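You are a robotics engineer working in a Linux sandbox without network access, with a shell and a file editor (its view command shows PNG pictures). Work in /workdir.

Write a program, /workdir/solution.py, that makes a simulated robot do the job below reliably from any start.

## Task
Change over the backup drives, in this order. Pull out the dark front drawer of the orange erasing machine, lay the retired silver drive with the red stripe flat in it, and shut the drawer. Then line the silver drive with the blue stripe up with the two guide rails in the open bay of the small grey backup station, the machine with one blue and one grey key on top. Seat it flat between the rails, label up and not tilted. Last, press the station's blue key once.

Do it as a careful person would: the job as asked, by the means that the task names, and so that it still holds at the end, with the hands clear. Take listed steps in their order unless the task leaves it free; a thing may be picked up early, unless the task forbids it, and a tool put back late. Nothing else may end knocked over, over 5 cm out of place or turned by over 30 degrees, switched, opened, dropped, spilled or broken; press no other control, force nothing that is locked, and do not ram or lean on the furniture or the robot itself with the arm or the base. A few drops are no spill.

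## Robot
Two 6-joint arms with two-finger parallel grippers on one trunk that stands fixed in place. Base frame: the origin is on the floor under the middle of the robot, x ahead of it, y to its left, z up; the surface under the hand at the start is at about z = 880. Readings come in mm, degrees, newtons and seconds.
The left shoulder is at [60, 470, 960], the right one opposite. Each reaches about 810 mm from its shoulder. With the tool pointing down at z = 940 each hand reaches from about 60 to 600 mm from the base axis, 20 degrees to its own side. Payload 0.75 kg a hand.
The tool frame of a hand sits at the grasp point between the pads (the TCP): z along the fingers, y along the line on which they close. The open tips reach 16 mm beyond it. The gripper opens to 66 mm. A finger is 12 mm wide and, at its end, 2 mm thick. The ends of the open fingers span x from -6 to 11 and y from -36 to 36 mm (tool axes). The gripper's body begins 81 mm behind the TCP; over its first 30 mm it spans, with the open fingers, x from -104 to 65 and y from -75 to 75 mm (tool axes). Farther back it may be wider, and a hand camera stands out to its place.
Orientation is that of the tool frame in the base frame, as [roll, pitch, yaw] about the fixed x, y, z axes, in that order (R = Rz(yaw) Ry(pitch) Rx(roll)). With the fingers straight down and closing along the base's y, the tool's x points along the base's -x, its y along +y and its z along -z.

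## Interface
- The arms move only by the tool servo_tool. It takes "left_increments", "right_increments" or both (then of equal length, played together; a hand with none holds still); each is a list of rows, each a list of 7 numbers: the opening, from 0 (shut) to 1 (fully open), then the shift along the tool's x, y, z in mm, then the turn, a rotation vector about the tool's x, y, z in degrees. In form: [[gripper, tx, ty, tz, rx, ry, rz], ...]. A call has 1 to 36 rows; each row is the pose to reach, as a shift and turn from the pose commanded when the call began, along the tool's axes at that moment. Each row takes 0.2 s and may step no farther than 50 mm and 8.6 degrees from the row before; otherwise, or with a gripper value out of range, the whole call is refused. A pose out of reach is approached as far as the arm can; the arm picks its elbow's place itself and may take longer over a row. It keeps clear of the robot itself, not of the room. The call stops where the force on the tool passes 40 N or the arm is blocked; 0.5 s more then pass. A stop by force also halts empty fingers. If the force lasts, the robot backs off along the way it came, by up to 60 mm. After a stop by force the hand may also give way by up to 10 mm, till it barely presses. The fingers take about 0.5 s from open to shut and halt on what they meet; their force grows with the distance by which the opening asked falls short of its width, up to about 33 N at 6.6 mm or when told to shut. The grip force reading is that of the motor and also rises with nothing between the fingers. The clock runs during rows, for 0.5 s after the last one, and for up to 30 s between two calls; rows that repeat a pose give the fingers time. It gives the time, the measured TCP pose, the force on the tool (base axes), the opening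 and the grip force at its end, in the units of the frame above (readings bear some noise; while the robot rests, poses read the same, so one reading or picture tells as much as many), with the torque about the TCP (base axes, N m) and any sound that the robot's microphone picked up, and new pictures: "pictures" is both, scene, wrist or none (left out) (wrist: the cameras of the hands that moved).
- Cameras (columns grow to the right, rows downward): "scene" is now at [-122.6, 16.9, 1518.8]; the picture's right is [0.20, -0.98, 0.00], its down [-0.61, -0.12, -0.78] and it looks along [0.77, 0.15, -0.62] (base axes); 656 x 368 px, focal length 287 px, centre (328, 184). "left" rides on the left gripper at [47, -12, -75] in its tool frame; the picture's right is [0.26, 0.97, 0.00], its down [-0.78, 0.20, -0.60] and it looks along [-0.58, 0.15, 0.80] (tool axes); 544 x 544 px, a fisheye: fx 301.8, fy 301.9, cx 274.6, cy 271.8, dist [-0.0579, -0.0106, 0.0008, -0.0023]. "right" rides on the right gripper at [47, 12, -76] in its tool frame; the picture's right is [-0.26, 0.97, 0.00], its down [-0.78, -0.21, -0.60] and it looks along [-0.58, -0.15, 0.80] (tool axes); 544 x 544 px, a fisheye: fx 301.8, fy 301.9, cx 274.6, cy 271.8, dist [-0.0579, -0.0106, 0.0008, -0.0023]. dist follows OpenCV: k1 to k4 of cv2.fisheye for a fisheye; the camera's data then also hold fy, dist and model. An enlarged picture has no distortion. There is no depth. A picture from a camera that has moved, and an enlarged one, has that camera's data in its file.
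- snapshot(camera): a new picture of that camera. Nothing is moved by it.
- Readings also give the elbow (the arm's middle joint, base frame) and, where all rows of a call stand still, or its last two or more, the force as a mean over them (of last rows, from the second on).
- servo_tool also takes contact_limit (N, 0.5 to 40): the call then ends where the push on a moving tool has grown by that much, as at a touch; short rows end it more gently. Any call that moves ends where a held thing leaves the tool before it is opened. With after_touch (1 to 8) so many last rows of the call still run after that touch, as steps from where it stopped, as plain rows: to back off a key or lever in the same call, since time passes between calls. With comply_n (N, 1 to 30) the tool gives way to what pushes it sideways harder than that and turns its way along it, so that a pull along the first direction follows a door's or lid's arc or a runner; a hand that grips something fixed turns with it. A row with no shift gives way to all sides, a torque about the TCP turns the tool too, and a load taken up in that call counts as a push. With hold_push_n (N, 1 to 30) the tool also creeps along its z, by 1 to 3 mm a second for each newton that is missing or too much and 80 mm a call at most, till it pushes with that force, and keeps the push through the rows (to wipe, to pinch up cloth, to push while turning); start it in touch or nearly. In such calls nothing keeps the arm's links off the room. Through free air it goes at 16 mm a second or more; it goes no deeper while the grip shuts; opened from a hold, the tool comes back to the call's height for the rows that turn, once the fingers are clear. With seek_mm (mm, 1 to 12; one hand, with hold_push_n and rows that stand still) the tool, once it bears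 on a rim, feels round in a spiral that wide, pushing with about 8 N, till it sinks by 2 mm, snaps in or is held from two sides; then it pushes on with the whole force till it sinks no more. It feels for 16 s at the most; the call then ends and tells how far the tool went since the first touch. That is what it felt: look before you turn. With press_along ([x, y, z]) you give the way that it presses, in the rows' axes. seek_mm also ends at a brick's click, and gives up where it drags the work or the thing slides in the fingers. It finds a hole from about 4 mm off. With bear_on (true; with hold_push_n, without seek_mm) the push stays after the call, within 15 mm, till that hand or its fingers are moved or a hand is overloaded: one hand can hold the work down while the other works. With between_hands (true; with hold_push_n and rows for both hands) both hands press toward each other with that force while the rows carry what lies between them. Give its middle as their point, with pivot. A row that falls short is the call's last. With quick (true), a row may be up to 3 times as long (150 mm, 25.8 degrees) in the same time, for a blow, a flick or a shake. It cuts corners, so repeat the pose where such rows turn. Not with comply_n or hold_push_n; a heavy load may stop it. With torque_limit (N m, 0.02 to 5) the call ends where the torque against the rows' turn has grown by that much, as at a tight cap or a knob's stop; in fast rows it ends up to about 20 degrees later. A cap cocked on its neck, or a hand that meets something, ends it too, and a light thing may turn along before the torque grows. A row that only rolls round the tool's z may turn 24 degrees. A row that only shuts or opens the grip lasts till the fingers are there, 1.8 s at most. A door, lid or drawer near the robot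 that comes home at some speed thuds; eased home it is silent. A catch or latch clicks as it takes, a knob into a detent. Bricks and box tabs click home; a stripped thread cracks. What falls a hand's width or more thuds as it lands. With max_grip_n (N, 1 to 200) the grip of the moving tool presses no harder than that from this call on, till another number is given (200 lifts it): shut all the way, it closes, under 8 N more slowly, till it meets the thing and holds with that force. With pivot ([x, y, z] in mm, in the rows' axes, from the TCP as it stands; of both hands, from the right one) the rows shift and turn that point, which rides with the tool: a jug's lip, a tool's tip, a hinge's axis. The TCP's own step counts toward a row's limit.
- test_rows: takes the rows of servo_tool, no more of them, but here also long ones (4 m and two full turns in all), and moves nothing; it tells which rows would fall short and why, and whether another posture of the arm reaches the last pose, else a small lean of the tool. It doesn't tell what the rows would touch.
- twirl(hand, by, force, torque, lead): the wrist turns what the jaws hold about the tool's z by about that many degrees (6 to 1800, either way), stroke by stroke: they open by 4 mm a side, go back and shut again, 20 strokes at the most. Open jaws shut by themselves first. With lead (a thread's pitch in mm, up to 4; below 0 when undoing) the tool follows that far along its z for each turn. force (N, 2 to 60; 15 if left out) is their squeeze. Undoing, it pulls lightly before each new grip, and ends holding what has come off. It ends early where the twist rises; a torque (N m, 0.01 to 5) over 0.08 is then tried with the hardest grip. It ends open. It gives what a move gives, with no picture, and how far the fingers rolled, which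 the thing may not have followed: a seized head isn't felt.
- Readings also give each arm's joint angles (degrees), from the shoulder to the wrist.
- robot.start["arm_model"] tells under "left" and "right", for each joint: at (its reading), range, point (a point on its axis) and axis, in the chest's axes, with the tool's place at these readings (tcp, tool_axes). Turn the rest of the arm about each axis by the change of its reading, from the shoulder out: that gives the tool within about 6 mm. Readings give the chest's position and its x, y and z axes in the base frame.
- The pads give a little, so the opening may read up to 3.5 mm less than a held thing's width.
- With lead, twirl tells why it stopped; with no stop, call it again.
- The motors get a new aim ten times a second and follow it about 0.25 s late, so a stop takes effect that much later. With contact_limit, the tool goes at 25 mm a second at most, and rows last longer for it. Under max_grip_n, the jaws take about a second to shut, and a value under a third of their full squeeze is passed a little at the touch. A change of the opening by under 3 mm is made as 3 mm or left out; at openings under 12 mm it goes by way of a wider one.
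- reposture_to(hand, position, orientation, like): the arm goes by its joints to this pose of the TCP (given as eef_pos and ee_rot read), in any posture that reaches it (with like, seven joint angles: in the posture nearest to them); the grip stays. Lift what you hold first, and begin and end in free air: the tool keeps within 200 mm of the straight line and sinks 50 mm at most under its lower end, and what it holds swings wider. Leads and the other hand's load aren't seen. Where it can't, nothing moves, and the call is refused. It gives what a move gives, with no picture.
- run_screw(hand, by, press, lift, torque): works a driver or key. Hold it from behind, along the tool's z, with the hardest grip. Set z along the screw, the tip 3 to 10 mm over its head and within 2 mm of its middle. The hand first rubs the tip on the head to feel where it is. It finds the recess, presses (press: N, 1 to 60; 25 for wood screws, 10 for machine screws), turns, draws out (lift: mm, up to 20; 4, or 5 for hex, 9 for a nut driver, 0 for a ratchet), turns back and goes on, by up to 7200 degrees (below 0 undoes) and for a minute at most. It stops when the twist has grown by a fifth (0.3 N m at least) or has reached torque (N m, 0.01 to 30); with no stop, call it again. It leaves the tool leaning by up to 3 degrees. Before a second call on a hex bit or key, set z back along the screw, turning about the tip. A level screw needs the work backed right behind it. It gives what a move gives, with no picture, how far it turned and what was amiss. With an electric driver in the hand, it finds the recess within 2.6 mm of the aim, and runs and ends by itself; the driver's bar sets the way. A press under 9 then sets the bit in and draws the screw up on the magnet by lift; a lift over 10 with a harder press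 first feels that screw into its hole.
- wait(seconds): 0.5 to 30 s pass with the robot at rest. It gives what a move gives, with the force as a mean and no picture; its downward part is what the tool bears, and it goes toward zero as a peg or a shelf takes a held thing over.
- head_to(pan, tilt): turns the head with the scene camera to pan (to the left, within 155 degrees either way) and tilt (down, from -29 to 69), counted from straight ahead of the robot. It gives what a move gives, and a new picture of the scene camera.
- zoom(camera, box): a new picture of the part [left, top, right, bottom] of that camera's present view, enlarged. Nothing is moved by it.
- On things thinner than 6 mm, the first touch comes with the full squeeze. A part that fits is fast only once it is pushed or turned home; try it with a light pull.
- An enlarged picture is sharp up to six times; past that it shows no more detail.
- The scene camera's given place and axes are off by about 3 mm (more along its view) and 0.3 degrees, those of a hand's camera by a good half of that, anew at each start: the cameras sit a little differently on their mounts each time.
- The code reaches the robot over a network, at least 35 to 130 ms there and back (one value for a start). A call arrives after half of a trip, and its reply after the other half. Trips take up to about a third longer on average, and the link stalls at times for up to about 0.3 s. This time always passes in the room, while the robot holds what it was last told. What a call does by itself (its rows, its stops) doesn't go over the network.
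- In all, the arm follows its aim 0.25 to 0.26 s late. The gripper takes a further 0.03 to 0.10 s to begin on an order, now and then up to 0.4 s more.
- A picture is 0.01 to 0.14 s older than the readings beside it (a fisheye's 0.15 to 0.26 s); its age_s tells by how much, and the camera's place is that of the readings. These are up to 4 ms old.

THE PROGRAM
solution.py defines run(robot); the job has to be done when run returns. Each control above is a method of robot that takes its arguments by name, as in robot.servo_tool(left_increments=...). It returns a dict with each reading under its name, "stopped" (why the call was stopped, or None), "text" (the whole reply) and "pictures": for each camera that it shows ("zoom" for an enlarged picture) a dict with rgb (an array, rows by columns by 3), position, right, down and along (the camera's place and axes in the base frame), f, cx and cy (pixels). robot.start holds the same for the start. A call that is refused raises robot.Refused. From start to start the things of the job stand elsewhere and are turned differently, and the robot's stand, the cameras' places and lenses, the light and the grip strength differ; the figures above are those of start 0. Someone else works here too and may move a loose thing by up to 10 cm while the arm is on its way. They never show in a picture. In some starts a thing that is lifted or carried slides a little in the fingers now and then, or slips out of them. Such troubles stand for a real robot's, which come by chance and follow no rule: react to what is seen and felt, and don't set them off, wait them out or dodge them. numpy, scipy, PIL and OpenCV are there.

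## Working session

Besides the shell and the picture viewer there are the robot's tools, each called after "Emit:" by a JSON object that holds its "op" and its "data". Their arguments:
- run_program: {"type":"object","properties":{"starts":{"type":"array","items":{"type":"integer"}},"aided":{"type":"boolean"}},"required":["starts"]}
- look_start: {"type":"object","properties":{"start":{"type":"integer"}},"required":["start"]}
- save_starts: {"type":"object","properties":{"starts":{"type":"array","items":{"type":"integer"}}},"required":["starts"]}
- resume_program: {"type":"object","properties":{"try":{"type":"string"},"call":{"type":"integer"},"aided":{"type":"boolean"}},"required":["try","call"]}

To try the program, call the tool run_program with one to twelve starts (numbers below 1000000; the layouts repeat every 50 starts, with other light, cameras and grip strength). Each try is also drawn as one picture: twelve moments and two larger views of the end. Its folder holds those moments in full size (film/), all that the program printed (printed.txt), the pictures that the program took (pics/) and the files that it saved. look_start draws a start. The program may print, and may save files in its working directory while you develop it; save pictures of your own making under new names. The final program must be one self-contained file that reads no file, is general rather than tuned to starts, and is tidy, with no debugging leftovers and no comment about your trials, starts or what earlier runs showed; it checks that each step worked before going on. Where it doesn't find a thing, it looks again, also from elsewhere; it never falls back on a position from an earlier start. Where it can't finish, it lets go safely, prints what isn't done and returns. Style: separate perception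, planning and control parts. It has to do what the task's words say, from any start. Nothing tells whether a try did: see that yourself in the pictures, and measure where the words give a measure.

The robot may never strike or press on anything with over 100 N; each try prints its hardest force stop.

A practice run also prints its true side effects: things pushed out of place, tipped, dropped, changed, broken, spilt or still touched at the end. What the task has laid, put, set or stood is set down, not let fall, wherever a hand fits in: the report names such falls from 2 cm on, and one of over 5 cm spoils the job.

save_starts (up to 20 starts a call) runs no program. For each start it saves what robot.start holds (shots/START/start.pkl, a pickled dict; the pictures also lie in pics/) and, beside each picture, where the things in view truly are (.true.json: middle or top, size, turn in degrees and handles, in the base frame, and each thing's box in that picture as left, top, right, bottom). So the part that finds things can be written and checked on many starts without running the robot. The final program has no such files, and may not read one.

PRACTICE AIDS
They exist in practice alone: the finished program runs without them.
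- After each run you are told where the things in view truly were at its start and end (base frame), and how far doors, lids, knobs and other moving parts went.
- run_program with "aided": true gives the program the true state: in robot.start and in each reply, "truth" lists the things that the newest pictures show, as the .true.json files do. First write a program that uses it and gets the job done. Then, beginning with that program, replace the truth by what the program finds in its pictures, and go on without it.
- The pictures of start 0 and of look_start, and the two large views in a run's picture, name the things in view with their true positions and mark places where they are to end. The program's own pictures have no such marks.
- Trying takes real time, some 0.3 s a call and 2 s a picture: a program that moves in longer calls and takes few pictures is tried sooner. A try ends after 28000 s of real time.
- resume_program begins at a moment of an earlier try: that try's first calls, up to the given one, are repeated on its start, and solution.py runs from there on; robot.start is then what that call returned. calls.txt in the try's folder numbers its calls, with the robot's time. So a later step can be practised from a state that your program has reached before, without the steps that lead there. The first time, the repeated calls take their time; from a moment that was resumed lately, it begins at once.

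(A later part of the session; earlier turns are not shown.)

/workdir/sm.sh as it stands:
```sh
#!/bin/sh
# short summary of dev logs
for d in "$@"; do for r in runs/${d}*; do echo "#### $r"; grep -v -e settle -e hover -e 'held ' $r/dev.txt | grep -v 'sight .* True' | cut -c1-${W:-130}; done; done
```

Emit:
{"op": "run_program", "data": {"starts": [2,3,7,13,18,1], "aided": true}}

```text
start 2: the program ran to its end; ended at 344 s after 239 calls; force stops 0; side effects: none; picture: runs/015_start2/film.png
truly, at the start (base frame, mm): degausser tray middle [556.0, -150.0, 928.0], slid to 0.0 (shut 0.0, open 145.0); retired drive middle [377.0, 14.0, 885.0], turned -76.0 degrees; weekly backup drive middle [343.0, 132.0, 885.0], turned 124.0 degrees; backup station bay top [627.0, 150.0, 920.0], turned -90.0 degrees; backup station backup key middle [715.0, 178.0, 968.0], slid to -0.0 (shut 0.0, open 2.0); voice recorder middle [355.0, 360.0, 889.0], turned -76.0 degrees; drive crusher lever middle [556.0, -520.0, 1241.0], turned to -0.0 degrees (shut 0.0, open 52.0); drive crusher ram middle [590.0, -520.0, 972.0], slid to 0.0 (shut 0.0, open 30.0); backup station middle [645.0, 150.0, 922.0], turned -90.0 degrees; microfiche drawer middle [442.0, 70.0, 740.0], slid to 0.0 (shut 0.0, open 343.0); backup station verify key middle [715.0, 122.0, 968.0], slid to -0.0 (shut 0.0, open 2.0); degausser erase key middle [512.0, -220.0, 1015.0], slid to -0.0 (shut 0.0, open 2.0); dictation deck erase key middle [540.0, 495.0, 928.0], slid to -0.0 (shut 0.0, open 2.0)
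truly, at the end (base frame, mm): degausser tray middle [556.0, -150.0, 928.0], slid to -0.0 (shut 0.0, open 145.0); retired drive middle [617.0, -148.0, 924.0], turned -89.0 degrees; weekly backup drive middle [627.0, 149.0, 925.0], turned 90.0 degrees; backup station bay top [627.0, 150.0, 920.0], turned -90.0 degrees; backup station backup key middle [715.0, 178.0, 968.0], slid to -0.0 (shut 0.0, open 2.0); voice recorder middle [355.0, 360.0, 889.0], turned -76.0 degrees; dictation cassette middle [325.0, 550.0, 884.0], turned -102.0 degrees; drive crusher lever middle [556.0, -520.0, 1241.0], turned to -0.0 degrees (shut 0.0, open 52.0); degausser erase key middle [512.0, -220.0, 1015.0], slid to -0.0 (shut 0.0, open 2.0); dictation cassette middle [355.0, 660.0, 884.0], turned -81.0 degrees; dictation deck erase key middle [540.0, 495.0, 928.0], slid to -0.0 (shut 0.0, open 2.0); dictation deck stop key middle [540.0, 545.0, 928.0], slid to -0.0 (shut 0.0, open 2.0); drive crusher ram middle [590.0, -520.0, 972.0], slid to 0.0 (shut 0.0, open 30.0); index d drawer middle [454.0, 447.0, 742.0], slid to 0.0 (shut 0.0, open 343.0); dictation deck middle [615.0, 570.0, 909.0], turned -90.0 degrees
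truly, parts that move: degausser tray slides from 0 (shut) to 145 (open) mm: 0 at the start, 0 to 145 on the way, -0 at the end; backup station backup key slides from 0 (shut) to 2 (open) mm: -0 at the start, -0 to 1.7 on the way, -0 at the end; drive crusher lever turns from 0 (shut) to 52 (open) degrees: -0 at the start, -0 to -0 on the way, -0 at the end; drive crusher ram slides from 0 (shut) to 30 (open) mm: 0 at the start, 0 to 0 on the way, 0 at the end; microfiche drawer slides from 0 (shut) to 343 (open) mm: 0 at the start, 0 to 0 on the way, 0 at the end; backup station verify key slides from 0 (shut) to 2 (open) mm: -0 at the start, -0 to -0 on the way, -0 at the end; degausser erase key slides from 0 (shut) to 2 (open) mm: -0 at the start, -0 to -0 on the way, -0 at the end; dictation deck erase key slides from 0 (shut) to 2 (open) mm: -0 at the start, -0 to -0 on the way, -0 at the end
Setback: the right arm was stopped: stopped in row 4 (right hand): the held thing left the tool; the commanded pose is now the measured one
Setback: the right arm was stopped: stopped in row 4 (right hand): the held thing left the tool; the commanded pose is now the measured one
Done.

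start 3: the program ran to its end; ended at 320 s after 228 calls; force stops 0; side effects: none; picture: runs/015_start3/film.png
truly, at the start (base frame, mm): degausser tray middle [506.0, -150.0, 928.0], slid to 0.0 (shut 0.0, open 145.0); retired drive middle [313.0, 0.0, 885.0], turned 69.0 degrees; weekly backup drive middle [321.0, 147.0, 885.0], turned 3.0 degrees; backup station bay top [577.0, 150.0, 920.0], turned -90.0 degrees; backup station backup key middle [665.0, 178.0, 968.0], slid to -0.0 (shut 0.0, open 2.0); drive crusher lever middle [506.0, -520.0, 1241.0], turned to -0.0 degrees (shut 0.0, open 52.0); drive crusher ram middle [540.0, -520.0, 972.0], slid to 0.0 (shut 0.0, open 30.0); voice recorder middle [305.0, 360.0, 889.0], turned -76.0 degrees; degausser erase key middle [462.0, -220.0, 1015.0], slid to -0.0 (shut 0.0, open 2.0); backup station middle [595.0, 150.0, 922.0], turned -90.0 degrees; microfiche drawer middle [392.0, 70.0, 740.0], slid to 0.0 (shut 0.0, open 343.0); backup station verify key middle [665.0, 122.0, 968.0], slid to -0.0 (shut 0.0, open 2.0); degausser middle [595.0, -150.0, 965.0], turned -90.0 degrees
truly, at the end (base frame, mm): degausser tray middle [506.0, -150.0, 928.0], slid to -0.0 (shut 0.0, open 145.0); weekly backup drive middle [576.0, 149.0, 925.0], turned 90.0 degrees; backup station bay top [577.0, 150.0, 920.0], turned -90.0 degrees; backup station backup key middle [665.0, 178.0, 968.0], slid to -0.0 (shut 0.0, open 2.0); voice recorder middle [305.0, 360.0, 889.0], turned -76.0 degrees; dictation cassette middle [275.0, 550.0, 884.0], turned -102.0 degrees; drive crusher lever middle [506.0, -520.0, 1241.0], turned to -0.0 degrees (shut 0.0, open 52.0); degausser erase key middle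 [462.0, -220.0, 1015.0], slid to -0.0 (shut 0.0, open 2.0); dictation deck erase key middle [490.0, 495.0, 928.0], slid to -0.0 (shut 0.0, open 2.0); dictation deck stop key middle [490.0, 545.0, 928.0], slid to -0.0 (shut 0.0, open 2.0); drive crusher ram middle [540.0, -520.0, 972.0], slid to 0.0 (shut 0.0, open 30.0); dictation cassette middle [305.0, 660.0, 884.0], turned -81.0 degrees; dictation deck middle [565.0, 570.0, 909.0], turned -90.0 degrees; index d drawer middle [404.0, 447.0, 742.0], slid to 0.0 (shut 0.0, open 343.0); dictation deck cassette lid middle [582.0, 620.0, 936.0], turned to -0.0 degrees (shut 0.0, open 95.0); recorder charger middle [601.0, 350.0, 900.0], turned -90.0 degrees
truly, parts that move: degausser tray slides from 0 (shut) to 145 (open) mm: 0 at the start, 0 to 145 on the way, -0 at the end; backup station backup key slides from 0 (shut) to 2 (open) mm: -0 at the start, -0 to 2 on the way, -0 at the end; drive crusher lever turns from 0 (shut) to 52 (open) degrees: -0 at the start, -0 to -0 on the way, -0 at the end; drive crusher ram slides from 0 (shut) to 30 (open) mm: 0 at the start, 0 to 0 on the way, 0 at the end; degausser erase key slides from 0 (shut) to 2 (open) mm: -0 at the start, -0 to -0 on the way, -0 at the end; microfiche drawer slides from 0 (shut) to 343 (open) mm: 0 at the start, 0 to 0 on the way, 0 at the end; backup station verify key slides from 0 (shut) to 2 (open) mm: -0 at the start, -0 to -0 on the way, -0 at the end; dictation deck erase key slides from 0 (shut) to 2 (open) mm: -0 at the start, -0 to -0 on the way, -0 at the end
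Done.

start 7: the program ran to its end; ended at 294 s after 202 calls; force stops 0; side effects: none; picture: runs/015_start7/film.png
truly, at the start (base frame, mm): degausser tray middle [506.0, -100.0, 928.0], slid to 0.0 (shut 0.0, open 145.0); retired drive middle [287.0, 52.0, 885.0], turned -18.0 degrees; weekly backup drive middle [288.0, 217.0, 885.0], turned 177.0 degrees; backup station bay top [577.0, 200.0, 920.0], turned -90.0 degrees; backup station backup key middle [665.0, 228.0, 968.0], slid to -0.0 (shut 0.0, open 2.0); drive crusher lever middle [506.0, -470.0, 1241.0], turned to -0.0 degrees (shut 0.0, open 52.0); voice recorder middle [305.0, 410.0, 889.0], turned -76.0 degrees; drive crusher ram middle [540.0, -470.0, 972.0], slid to 0.0 (shut 0.0, open 30.0); backup station middle [595.0, 200.0, 922.0], turned -90.0 degrees; backup station verify key middle [665.0, 172.0, 968.0], slid to -0.0 (shut 0.0, open 2.0); degausser erase key middle [462.0, -170.0, 1015.0], slid to -0.0 (shut 0.0, open 2.0); microfiche drawer middle [392.0, 120.0, 740.0], slid to 0.0 (shut 0.0, open 343.0); degausser middle [595.0, -100.0, 965.0], turned -90.0 degrees; recorder charger middle [601.0, 400.0, 900.0], turned -90.0 degrees
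truly, at the end (base frame, mm): degausser tray middle [506.0, -100.0, 928.0], slid to -0.0 (shut 0.0, open 145.0); weekly backup drive middle [578.0, 198.0, 925.0], turned 90.0 degrees; backup station bay top [577.0, 200.0, 920.0], turned -90.0 degrees; backup station backup key middle [665.0, 228.0, 968.0], slid to -0.0 (shut 0.0, open 2.0); voice recorder middle [305.0, 410.0, 889.0], turned -76.0 degrees; drive crusher lever middle [506.0, -470.0, 1241.0], turned to -0.0 degrees (shut 0.0, open 52.0); dictation cassette middle [275.0, 600.0, 884.0], turned -102.0 degrees; dictation deck erase key middle [490.0, 545.0, 928.0], slid to -0.0 (shut 0.0, open 2.0); drive crusher ram middle [540.0, -470.0, 972.0], slid to 0.0 (shut 0.0, open 30.0); degausser erase key middle [462.0, -170.0, 1015.0], slid to -0.0 (shut 0.0, open 2.0); dictation cassette middle [305.0, 710.0, 884.0], turned -81.0 degrees; dictation deck rewind key middle [490.0, 695.0, 928.0], slid to -0.0 (shut 0.0, open 2.0); index d drawer middle [404.0, 497.0, 742.0], slid to 0.0 (shut 0.0, open 343.0); dictation deck middle [565.0, 620.0, 909.0], turned -90.0 degrees; recorder charger middle [601.0, 400.0, 900.0], turned -90.0 degrees
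truly, parts that move: degausser tray slides from 0 (shut) to 145 (open) mm: 0 at the start, 0 to 145 on the way, -0 at the end; backup station backup key slides from 0 (shut) to 2 (open) mm: -0 at the start, -0 to 2 on the way, -0 at the end; drive crusher lever turns from 0 (shut) to 52 (open) degrees: -0 at the start, -0 to -0 on the way, -0 at the end; drive crusher ram slides from 0 (shut) to 30 (open) mm: 0 at the start, 0 to 0 on the way, 0 at the end; backup station verify key slides from 0 (shut) to 2 (open) mm: -0 at the start, -0 to -0 on the way, -0 at the end; degausser erase key slides from 0 (shut) to 2 (open) mm: -0 at the start, -0 to -0 on the way, -0 at the end; microfiche drawer slides from 0 (shut) to 343 (open) mm: 0 at the start, 0 to 0 on the way, 0 at the end; dictation deck erase key slides from 0 (shut) to 2 (open) mm: -0 at the start, -0 to -0 on the way, -0 at the end
Done.

start 13: the program ran to its end; ended at 314 s after 231 calls; force stops 0; side effects: none; picture: runs/015_start13/film.png
truly, at the start (base frame, mm): degausser tray middle [506.0, -50.0, 928.0], slid to 0.0 (shut 0.0, open 145.0); retired drive middle [304.0, 116.0, 885.0], turned -67.0 degrees; weekly backup drive middle [317.0, 241.0, 885.0], turned 136.0 degrees; backup station bay top [577.0, 250.0, 920.0], turned -90.0 degrees; backup station backup key middle [665.0, 278.0, 968.0], slid to -0.0 (shut 0.0, open 2.0); drive crusher lever middle [506.0, -420.0, 1241.0], turned to -0.0 degrees (shut 0.0, open 52.0); degausser power switch middle [459.0, 51.0, 938.0], slid to 0.0 (shut 0.0, open 12.0); drive crusher ram middle [540.0, -420.0, 972.0], slid to 0.0 (shut 0.0, open 30.0); voice recorder middle [305.0, 460.0, 889.0], turned -76.0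 degrees; degausser erase key middle [462.0, -120.0, 1015.0], slid to -0.0 (shut 0.0, open 2.0); backup station middle [595.0, 250.0, 922.0], turned -90.0 degrees; microfiche drawer middle [392.0, 170.0, 740.0], slid to 0.0 (shut 0.0, open 343.0); backup station verify key middle [665.0, 222.0, 968.0], slid to -0.0 (shut 0.0, open 2.0); degausser middle [595.0, -50.0, 965.0], turned -90.0 degrees
truly, at the end (base frame, mm): degausser tray middle [506.0, -50.0, 928.0], slid to -0.0 (shut 0.0, open 145.0); weekly backup drive middle [578.0, 248.0, 925.0], turned 90.0 degrees; backup station bay top [577.0, 250.0, 920.0], turned -90.0 degrees; backup station backup key middle [665.0, 278.0, 968.0], slid to -0.0 (shut 0.0, open 2.0); voice recorder middle [305.0, 460.0, 889.0], turned -76.0 degrees; drive crusher lever middle [506.0, -420.0, 1241.0], turned to -0.0 degrees (shut 0.0, open 52.0); drive crusher ram middle [540.0, -420.0, 972.0], slid to 0.0 (shut 0.0, open 30.0); dictation cassette middle [275.0, 650.0, 884.0], turned -102.0 degrees; dictation deck stop key middle [490.0, 645.0, 928.0], slid to -0.0 (shut 0.0, open 2.0); degausser erase key middle [462.0, -120.0, 1015.0], slid to -0.0 (shut 0.0, open 2.0); dictation deck play key middle [490.0, 695.0, 928.0], slid to -0.0 (shut 0.0, open 2.0); dictation cassette middle [305.0, 760.0, 884.0], turned -81.0 degrees; recorder charger middle [601.0, 450.0, 900.0], turned -90.0 degrees; index d drawer middle [404.0, 547.0, 742.0], slid to 0.0 (shut 0.0, open 343.0); backup station middle [595.0, 250.0, 922.0], turned -90.0 degrees; dictation deck middle [565.0, 670.0, 909.0], turned -90.0 degrees
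truly, parts that move: degausser tray slides from 0 (shut) to 145 (open) mm: 0 at the start, 0 to 145 on the way, -0 at the end; backup station backup key slides from 0 (shut) to 2 (open) mm: -0 at the start, -0 to 2 on the way, -0 at the end; drive crusher lever turns from 0 (shut) to 52 (open) degrees: -0 at the start, -0 to -0 on the way, -0 at the end; degausser power switch slides from 0 (shut) to 12 (open) mm: 0 at the start, 0 to 0 on the way, 0 at the end; drive crusher ram slides from 0 (shut) to 30 (open) mm: 0 at the start, 0 to 0 on the way, 0 at the end; degausser erase key slides from 0 (shut) to 2 (open) mm: -0 at the start, -0 to -0 on the way, -0 at the end; microfiche drawer slides from 0 (shut) to 343 (open) mm: 0 at the start, 0 to 0 on the way, 0 at the end; backup station verify key slides from 0 (shut) to 2 (open) mm: -0 at the start, -0 to -0 on the way, -0 at the end
Setback: the right arm was stopped: stopped in row 5 (right hand): the held thing left the tool; the commanded pose is now the measured one
Setback: the right arm was stopped: stopped in row 2 (right hand): the held thing left the tool; the commanded pose is now the measured one
Done.

start 18: the program ran to its end; ended at 308 s after 216 calls; force stops 0; side effects: none; picture: runs/015_start18/film.png
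truly, at the start (base frame, mm): degausser tray middle [556.0, -50.0, 928.0], slid to 0.0 (shut 0.0, open 145.0); retired drive middle [373.0, 104.0, 885.0], turned 99.0 degrees; weekly backup drive middle [355.0, 263.0, 885.0], turned -114.0 degrees; backup station bay top [627.0, 250.0, 920.0], turned -90.0 degrees; backup station backup key middle [715.0, 278.0, 968.0], slid to -0.0 (shut 0.0, open 2.0); drive crusher lever middle [556.0, -420.0, 1241.0], turned to -0.0 degrees (shut 0.0, open 52.0); voice recorder middle [355.0, 460.0, 889.0], turned -76.0 degrees; drive crusher ram middle [590.0, -420.0, 972.0], slid to 0.0 (shut 0.0, open 30.0); microfiche drawer middle [442.0, 170.0, 740.0], slid to 0.0 (shut 0.0, open 343.0); degausser erase key middle [512.0, -120.0, 1015.0], slid to -0.0 (shut 0.0, open 2.0); backup station middle [645.0, 250.0, 922.0], turned -90.0 degrees
truly, at the end (base frame, mm): degausser tray middle [556.0, -50.0, 928.0], slid to -0.0 (shut 0.0, open 145.0); retired drive middle [619.0, -48.0, 924.0], turned 90.0 degrees; weekly backup drive middle [627.0, 248.0, 925.0], turned 90.0 degrees; backup station bay top [627.0, 250.0, 920.0], turned -90.0 degrees; backup station backup key middle [715.0, 278.0, 968.0], slid to -0.0 (shut 0.0, open 2.0); voice recorder middle [355.0, 460.0, 889.0], turned -76.0 degrees; drive crusher lever middle [556.0, -420.0, 1241.0], turned to -0.0 degrees (shut 0.0, open 52.0); dictation cassette middle [325.0, 650.0, 884.0], turned -102.0 degrees; drive crusher ram middle [590.0, -420.0, 972.0], slid to 0.0 (shut 0.0, open 30.0); degausser erase key middle [512.0, -120.0, 1015.0], slid to -0.0 (shut 0.0, open 2.0); dictation cassette middle [355.0, 760.0, 884.0], turned -81.0 degrees; dictation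 deck play key middle [540.0, 695.0, 928.0], slid to -0.0 (shut 0.0, open 2.0); index d drawer middle [454.0, 547.0, 742.0], slid to 0.0 (shut 0.0, open 343.0)
truly, parts that move: degausser tray slides from 0 (shut) to 145 (open) mm: 0 at the start, 0 to 145 on the way, -0 at the end; backup station backup key slides from 0 (shut) to 2 (open) mm: -0 at the start, -0 to 2 on the way, -0 at the end; drive crusher lever turns from 0 (shut) to 52 (open) degrees: -0 at the start, -0 to -0 on the way, -0 at the end; drive crusher ram slides from 0 (shut) to 30 (open) mm: 0 at the start, 0 to 0 on the way, 0 at the end; microfiche drawer slides from 0 (shut) to 343 (open) mm: 0 at the start, 0 to 0 on the way, 0 at the end; degausser erase key slides from 0 (shut) to 2 (open) mm: -0 at the start, -0 to -0 on the way, -0 at the end; dictation deck erase key slides from 0 (shut) to 2 (open) mm: -0 at the start, -0 to -0 on the way, -0 at the end; dictation deck stop key slides from 0 (shut) to 2 (open) mm: -0 at the start, -0 to -0 on the way, -0 at the end
Setback: the right arm was stopped: stopped in row 4 (right hand): the held thing left the tool; the commanded pose is now the measured one
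Done.

start 1: the program ran to its end; ended at 292 s after 204 calls; force stops 0; side effects: none; picture: runs/015_start1/film.png
truly, at the start (base frame, mm): degausser tray middle [506.0, -100.0, 928.0], slid to 0.0 (shut 0.0, open 145.0); retired drive middle [281.0, 69.0, 885.0], turned 154.0 degrees; weekly backup drive middle [328.0, 194.0, 885.0], turned 102.0 degrees; backup station bay top [577.0, 200.0, 920.0], turned -90.0 degrees; backup station backup key middle [665.0, 228.0, 968.0], slid to -0.0 (shut 0.0, open 2.0); drive crusher lever middle [506.0, -470.0, 1241.0], turned to -0.0 degrees (shut 0.0, open 52.0); drive crusher ram middle [540.0, -470.0, 972.0], slid to -0.0 (shut 0.0, open 30.0); voice recorder middle [305.0, 410.0, 889.0], turned -76.0 degrees; degausser erase key middle [462.0, -170.0, 1015.0], slid to -0.0 (shut 0.0, open 2.0); microfiche drawer middle [392.0, 120.0, 740.0], slid to 0.0 (shut 0.0, open 343.0); backup station middle [595.0, 200.0, 922.0], turned -90.0 degrees; degausser middle [595.0, -100.0, 965.0], turned -90.0 degrees; backup station verify key middle [665.0, 172.0, 968.0], slid to -0.0 (shut 0.0, open 2.0)
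truly, at the end (base frame, mm): degausser tray middle [506.0, -100.0, 928.0], slid to -0.0 (shut 0.0, open 145.0); weekly backup drive middle [577.0, 198.0, 925.0], turned 90.0 degrees; backup station bay top [577.0, 200.0, 920.0], turned -90.0 degrees; backup station backup key middle [665.0, 228.0, 968.0], slid to -0.0 (shut 0.0, open 2.0); voice recorder middle [305.0, 410.0, 889.0], turned -76.0 degrees; drive crusher lever middle [506.0, -470.0, 1241.0], turned to -0.0 degrees (shut 0.0, open 52.0); dictation cassette middle [275.0, 600.0, 884.0], turned -102.0 degrees; drive crusher ram middle [540.0, -470.0, 972.0], slid to -0.0 (shut 0.0, open 30.0); dictation deck erase key middle [490.0, 545.0, 928.0], slid to -0.0 (shut 0.0, open 2.0); degausser erase key middle [462.0, -170.0, 1015.0], slid to -0.0 (shut 0.0, open 2.0); dictation deck play key middle [490.0, 645.0, 928.0], slid to -0.0 (shut 0.0, open 2.0); dictation cassette middle [305.0, 710.0, 884.0], turned -81.0 degrees; dictation deck rewind key middle [490.0, 695.0, 928.0], slid to -0.0 (shut 0.0, open 2.0); index d drawer middle [404.0, 497.0, 742.0], slid to 0.0 (shut 0.0, open 343.0); dictation deck middle [565.0, 620.0, 909.0], turned -90.0 degrees; recorder charger middle [601.0, 400.0, 900.0], turned -90.0 degrees
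truly, parts that move: degausser tray slides from 0 (shut) to 145 (open) mm: 0 at the start, 0 to 145 on the way, -0 at the end; backup station backup key slides from 0 (shut) to 2 (open) mm: -0 at the start, -0 to 2 on the way, -0 at the end; drive crusher lever turns from 0 (shut) to 52 (open) degrees: -0 at the start, -0 to -0 on the way, -0 at the end; drive crusher ram slides from 0 (shut) to 30 (open) mm: -0 at the start, -0 to -0 on the way, -0 at the end; degausser erase key slides from 0 (shut) to 2 (open) mm: -0 at the start, -0 to -0 on the way, -0 at the end; microfiche drawer slides from 0 (shut) to 343 (open) mm: 0 at the start, 0 to 0 on the way, 0 at the end; backup station verify key slides from 0 (shut) to 2 (open) mm: -0 at the start, -0 to -0 on the way, -0 at the end; dictation deck erase key slides from 0 (shut) to 2 (open) mm: -0 at the start, -0 to -0 on the way, -0 at the end
Done.
```

```bash
cd /workdir && sh sm.sh 015_start2 015_start13 015_start18
```

```text
#### runs/015_start2
[ 10] survey True setback 1.9 [254.5   0.  880. ] yaw -0.0 tilt 0.0 [ 518.3 -149.7  880. ] yaw 0.0 tilt 0.0 [629.  149.3 920. ] ya
[ 12] drive red [380.   13.5 889.5] yaw -166.5 tilt 0.0 q 1.00 1.00 true [377.0, 14.0, 885.0] -166 0 inset 125.5
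[ 12] touch ('left', 'swing', array([365.5,  47.2, 902.7]), array([ 9.6, -2.2, -0. ]), -21)
[ 13]    | left hand out of reach, approached as far as the arm can: row 16 (row 16: the arm is stretched; short by 17.0 mm and 2.
[ 24] drive red [377.1  10.1 889.5] yaw -178.5 tilt 0.0 q 1.00 1.00 true [374.0, 11.0, 885.0] -179 0 inset 122.6
[ 24] touch ('left', 'drag', array([392. ,  10.4, 906. ]), array([-103.6,   -1.9,    0. ]), 0)
[ 36] drive red [277.7  10.7 889.5] yaw -178.2 tilt 0.0 q 1.00 1.00 true [274.0, 11.0, 885.0] -178 0 inset 23.2
[ 36] == pull_drawer
[ 37] knob_travel 2.0 q 1.00 1.00 0.0
[ 48] drive red [277.7  10.7 889.5] yaw -178.2 tilt 0.0 q 1.00 1.00 true [274.0, 11.0, 885.0] -178 0 inset 23.2
[ 48] == pull_drawer
[ 49] knob_travel 3.0 q 1.00 1.00 0.7
[ 63] drive red [277.7  10.7 889.5] yaw -178.2 tilt 0.0 q 1.00 1.00 true [274.0, 11.0, 885.0] -178 0 inset 23.2
[ 63] == pull_drawer
[ 64] knob_travel 0.0 q 1.00 1.00 0.9
[ 76] home [ 1.  -0.  -2.3 -0.5 -0.3 -1.1] F [23.7, 10.8, -1.2]
[ 82] drive red [277.7  10.7 889.5] yaw -178.2 tilt 0.0 q 1.00 1.00 true [274.0, 11.0, 885.0] -178 0 inset 23.2
[ 82] == pull_drawer
[ 83] knob_travel 142.0 q 1.00 1.00 145.0
[ 85] drive red [277.7  10.7 889.5] yaw -178.2 tilt 0.0 q 1.00 1.00 true [274.0, 11.0, 885.0] -178 0 inset 23.2
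[ 99] picked 9.2
[102] == lay_in_tray
[118] drive red [ 478.3 -148.6  925.1] yaw -178.6 tilt 0.4 q 1.00 1.00 true [472.0, -148.0, 924.0] -179 0 [-40.    1.2  45.1] yaw 
[118] == shut_drawer
[119] drawer_gap None q 0.38 0.38 145.0
[133] home [ 4.4  2.9 -3.4 -0.1  0.4  0.4] F [-22.4, -11.9, 2.1]
[136] == shut_drawer
[137] drawer_gap 0.021868207439297294 q 0.60 0.60 -0.0
[139] drive blue [346.2 131.1 889.5] yaw 34.2 tilt 0.0 q 1.00 1.00 true [343.0, 132.0, 885.0] 34 0 inset 91.7
[139] touch ('left', 'swing', array([320.7, 157.5, 902.7]), array([20.6,  5. , -0. ]), -42)
[151] drive blue [342.  128.6 889.5] yaw 1.3 tilt 0.0 q 1.00 1.00 true [339.0, 130.0, 885.0] 1 0 inset 87.5
[151] touch ('left', 'drag', array([356.8, 128.8, 906. ]), array([-68.5,   0.8,   0. ]), 0)
[163] drive blue [273.9 130.5 889.5] yaw 1.6 tilt 0.0 q 1.00 1.00 true [270.0, 132.0, 885.0] 2 0 inset 19.4
[176] picked 9.0
[179] == lay_in_bay
[209] drive blue [565.8 149.9 926.3] yaw 0.3 tilt 0.2 q 0.99 0.99 true [559.0, 150.0, 925.0] 0 0 [-63.2   0.6   6.3] yaw 0.3 tilt 
[209] touch ('left', 'drag', array([582.3, 153.7, 940.9]), array([71.2, -0.5,  0. ]), 0)
[221] drive blue [633.1 148.2 927.1] yaw 0.1 tilt 0.1 q 1.00 1.00 true [627.0, 149.0, 925.0] 0 0 [ 4.1 -1.1  7.1] yaw 0.1 tilt 0.1
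[221] == press_key
[225]    | left hand out of reach, approached as far as the arm can: row 3 (row 3: the arm is stretched; short by 6.0 mm and 0.0 d
[226]    | heard: click
[227]    | heard: click
[233]    | heard: click
[235]    | left hand out of reach, approached as far as the arm can: row 3 (row 3: the arm is stretched; short by 9.0 mm and 1.0 d
[238] == press_key
[239] lamp True display 0.20
#### runs/015_start13
[ 10] survey True setback -7.3 [200.2   0.  880. ] yaw 0.3 tilt 0.0 [464.6 -48.1 880. ] yaw 0.4 tilt 0.0 [572.1 251.3 920. ] yaw 0
[ 12] drive red [302.1 116.4 889.5] yaw -156.8 tilt 0.0 q 1.00 1.00 true [304.0, 116.0, 885.0] -157 0 inset 102.5
[ 12] touch ('left', 'swing', array([282.1, 147.1, 902.7]), array([14.9,  0.7, -0. ]), -31)
[ 24] drive red [298.3 112.2 889.5] yaw 177.2 tilt 0.0 q 1.00 1.00 true [300.0, 112.0, 885.0] 177 0 inset 98.7
[ 24] touch ('left', 'drag', array([313.2, 112.5, 906. ]), array([-79.6, -23.5,   0. ]), 0)
[ 36] drive red [220.8  89.2 889.5] yaw 177.1 tilt 0.0 q 0.99 0.99 true [222.0, 89.0, 885.0] 177 0 inset 21.1
[ 36] == pull_drawer
[ 37] knob_travel 0.0 q 0.99 0.99 0.0
[ 48] drive red [220.8  89.2 889.5] yaw 177.1 tilt 0.0 q 0.99 0.99 true [222.0, 89.0, 885.0] 177 0 inset 21.1
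[ 48] == pull_drawer
[ 49] knob_travel 2.0 q 0.99 0.99 3.7
[ 70] drive red [220.8  89.2 889.5] yaw 177.1 tilt 0.0 q 0.99 0.99 true [222.0, 89.0, 885.0] 177 0 inset 21.1
[ 70] == pull_drawer
[ 71] knob_travel 141.0 q 0.99 0.99 144.7
[ 73] drive red [220.8  89.2 889.5] yaw 177.1 tilt 0.0 q 0.99 0.99 true [222.0, 89.0, 885.0] 177 0 inset 21.1
[ 74]    | right hand out of reach, approached as far as the arm can: row 20 (row 20: joint 2 at its end (1 is at the shoulder); s
[ 90] picked 8.7
[ 93] == lay_in_tray
[111] drive red [425.1 -45.4 926.4] yaw -179.4 tilt 0.3 q 1.00 1.00 true [424.0, -47.0, 924.0] -180 0 [-39.5   3.   46.4] yaw -179
[111] == shut_drawer
[112] drawer_gap None q 0.32 0.32 144.8
[127] home [ 0.9  3.1 -1.8  0.1 -0.1  0.5] F [-19.2, -15.9, 1.8]
[130] == shut_drawer
[131] drawer_gap 0.11656043400307681 q 0.42 0.42 -0.0
[133] drive blue [314.4 241.2 889.5] yaw 46.2 tilt 0.0 q 0.87 0.87 true [317.0, 241.0, 885.0] 46 0 inset 115.5
[133] touch ('left', 'swing', array([284. , 261.6, 902.7]), array([25.4, 10.9, -0. ]), -54)
[145] drive blue [313.5 237.1 889.5] yaw -2.6 tilt 0.0 q 0.90 0.90 true [316.0, 237.0, 885.0] -3 0 inset 114.5
[145] touch ('left', 'drag', array([328.3, 237.4, 906. ]), array([-95.5,  -2.6,   0. ]), 0)
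[157] drive blue [220.7 231.4 889.5] yaw 0.4 tilt 0.0 q 0.86 0.86 true [223.0, 232.0, 885.0] 0 0 inset 21.7
[169] picked 9.0
[172] == lay_in_bay
[203] drive blue [518.3 251.9 926.6] yaw 0.4 tilt 0.1 q 0.93 0.93 true [519.0, 250.0, 925.0] 0 0 [-53.8   0.8   6.6] yaw 0.1 tilt 
[203] touch ('left', 'drag', array([531.9, 252. , 943.1]), array([61.8, -0.5, -0. ]), 0)
[215] drive blue [577.1 250.  927.2] yaw 0.3 tilt 0.2 q 0.99 0.99 true [578.0, 248.0, 925.0] 0 0 [ 5.  -1.3  7.2] yaw 0.0 tilt 0.2
[215] == press_key
[225]    | heard: click
[230] == press_key
[231] lamp True display 0.21
#### runs/015_start18
[ 10] survey True setback -0.4 [249.2   0.  880. ] yaw 0.2 tilt 0.0 [513.7 -51.  880. ] yaw 0.3 tilt 0.0 [622.6 248.3 920. ] yaw 0
[ 12] drive red [370.8 101.8 889.5] yaw 9.3 tilt 0.0 q 1.00 1.00 true [373.0, 104.0, 885.0] 9 0 inset 121.9
[ 12] touch ('left', 'drag', array([385.7, 102. , 906. ]), array([-102.9,  -15.5,    0. ]), 0)
[ 24] drive red [273.3  88.5 889.5] yaw 10.2 tilt 0.0 q 0.92 0.92 true [275.0, 91.0, 885.0] 10 0 inset 24.3
[ 24] == pull_drawer
[ 25] knob_travel 2.0 q 0.92 0.92 0.0
[ 36] drive red [273.3  88.5 889.5] yaw 10.2 tilt 0.0 q 0.93 0.93 true [275.0, 91.0, 885.0] 10 0 inset 24.3
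[ 36] == pull_drawer
[ 37] knob_travel 0.0 q 0.93 0.93 0.6
[ 49] home [ 4.2 -1.8 -3.6 -1.1 -0.9 -0.9] F [17.5, 15.3, 0.2]
[ 55] drive red [273.3  88.5 889.5] yaw 10.2 tilt 0.0 q 0.92 0.92 true [275.0, 91.0, 885.0] 10 0 inset 24.3
[ 55] == pull_drawer
[ 56] knob_travel 139.0 q 0.92 0.92 145.0
[ 58] drive red [273.3  88.5 889.5] yaw 10.2 tilt 0.0 q 0.91 0.91 true [275.0, 91.0, 885.0] 10 0 inset 24.3
[ 69] picked 9.2
[ 72] == lay_in_tray
[ 88] drive red [476.6 -49.7 924.6] yaw 0.4 tilt 0.1 q 1.00 1.00 true [474.0, -48.0, 924.0] 0 0 [-37.2   1.6  44.6] yaw 0.0 tilt 0
[ 88] == shut_drawer
[ 89] drawer_gap None q 0.30 0.30 145.0
[101] home [-0.   3.1 -1.   0.6  0.2  0.1] F [-15.9, -14.8, 1.8]
[104] == shut_drawer
[105] drawer_gap 0.15245560319453944 q 0.47 0.47 -0.0
[107] drive blue [351.9 260.  889.5] yaw 156.3 tilt 0.0 q 1.00 1.00 true [355.0, 263.0, 885.0] 156 0 inset 103.5
[107] touch ('left', 'swing', array([343.1, 224.4, 902.7]), array([-23. ,  37.2,  -0. ]), -86)
[119] drive blue [367.7 268.3 889.5] yaw 113.9 tilt 0.0 q 0.88 0.88 true [371.0, 271.0, 885.0] 114 0 inset 119.3
[119] touch ('left', 'swing', array([337.2, 248. , 902.7]), array([ 1.5, 33.3, -0. ]), -65)
[131] drive blue [368.6 266.6 889.5] yaw 61.8 tilt 0.0 q 0.86 0.86 true [372.0, 269.0, 885.0] 61 0 inset 120.1
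[131] touch ('left', 'swing', array([333.8, 278.2, 902.7]), array([29.8, 19.8, -0. ]), -70)
[143] drive blue [367.8 260.9 889.5] yaw 2.0 tilt 0.0 q 1.00 1.00 true [371.0, 264.0, 885.0] 2 0 inset 119.3
[143] touch ('left', 'drag', array([382.5, 261.1, 906. ]), array([-100.3,    1.4,    0. ]), 0)
[155] drive blue [272.7 264.7 889.5] yaw 2.6 tilt 0.0 q 0.90 0.90 true [275.0, 268.0, 885.0] 3 0 inset 24.3
[163] picked 9.2
[166] == lay_in_bay
[188] drive blue [560.3 249.7 925.4] yaw 0.4 tilt 0.1 q 0.99 0.99 true [559.0, 250.0, 925.0] 0 0 [-62.4   1.6   5.4] yaw 0.1 tilt 
[188] touch ('left', 'drag', array([578.4, 251.4, 941.3]), array([70.4, -1.3,  0. ]), 0)
[200] drive blue [629.1 247.9 925.6] yaw 0.2 tilt 0.0 q 1.00 1.00 true [627.0, 248.0, 925.0] 0 0 [ 6.4 -0.4  5.6] yaw 0.0 tilt 0.0
[200] == press_key
[210]    | heard: click
[215] == press_key
[216] lamp True display 0.21
```

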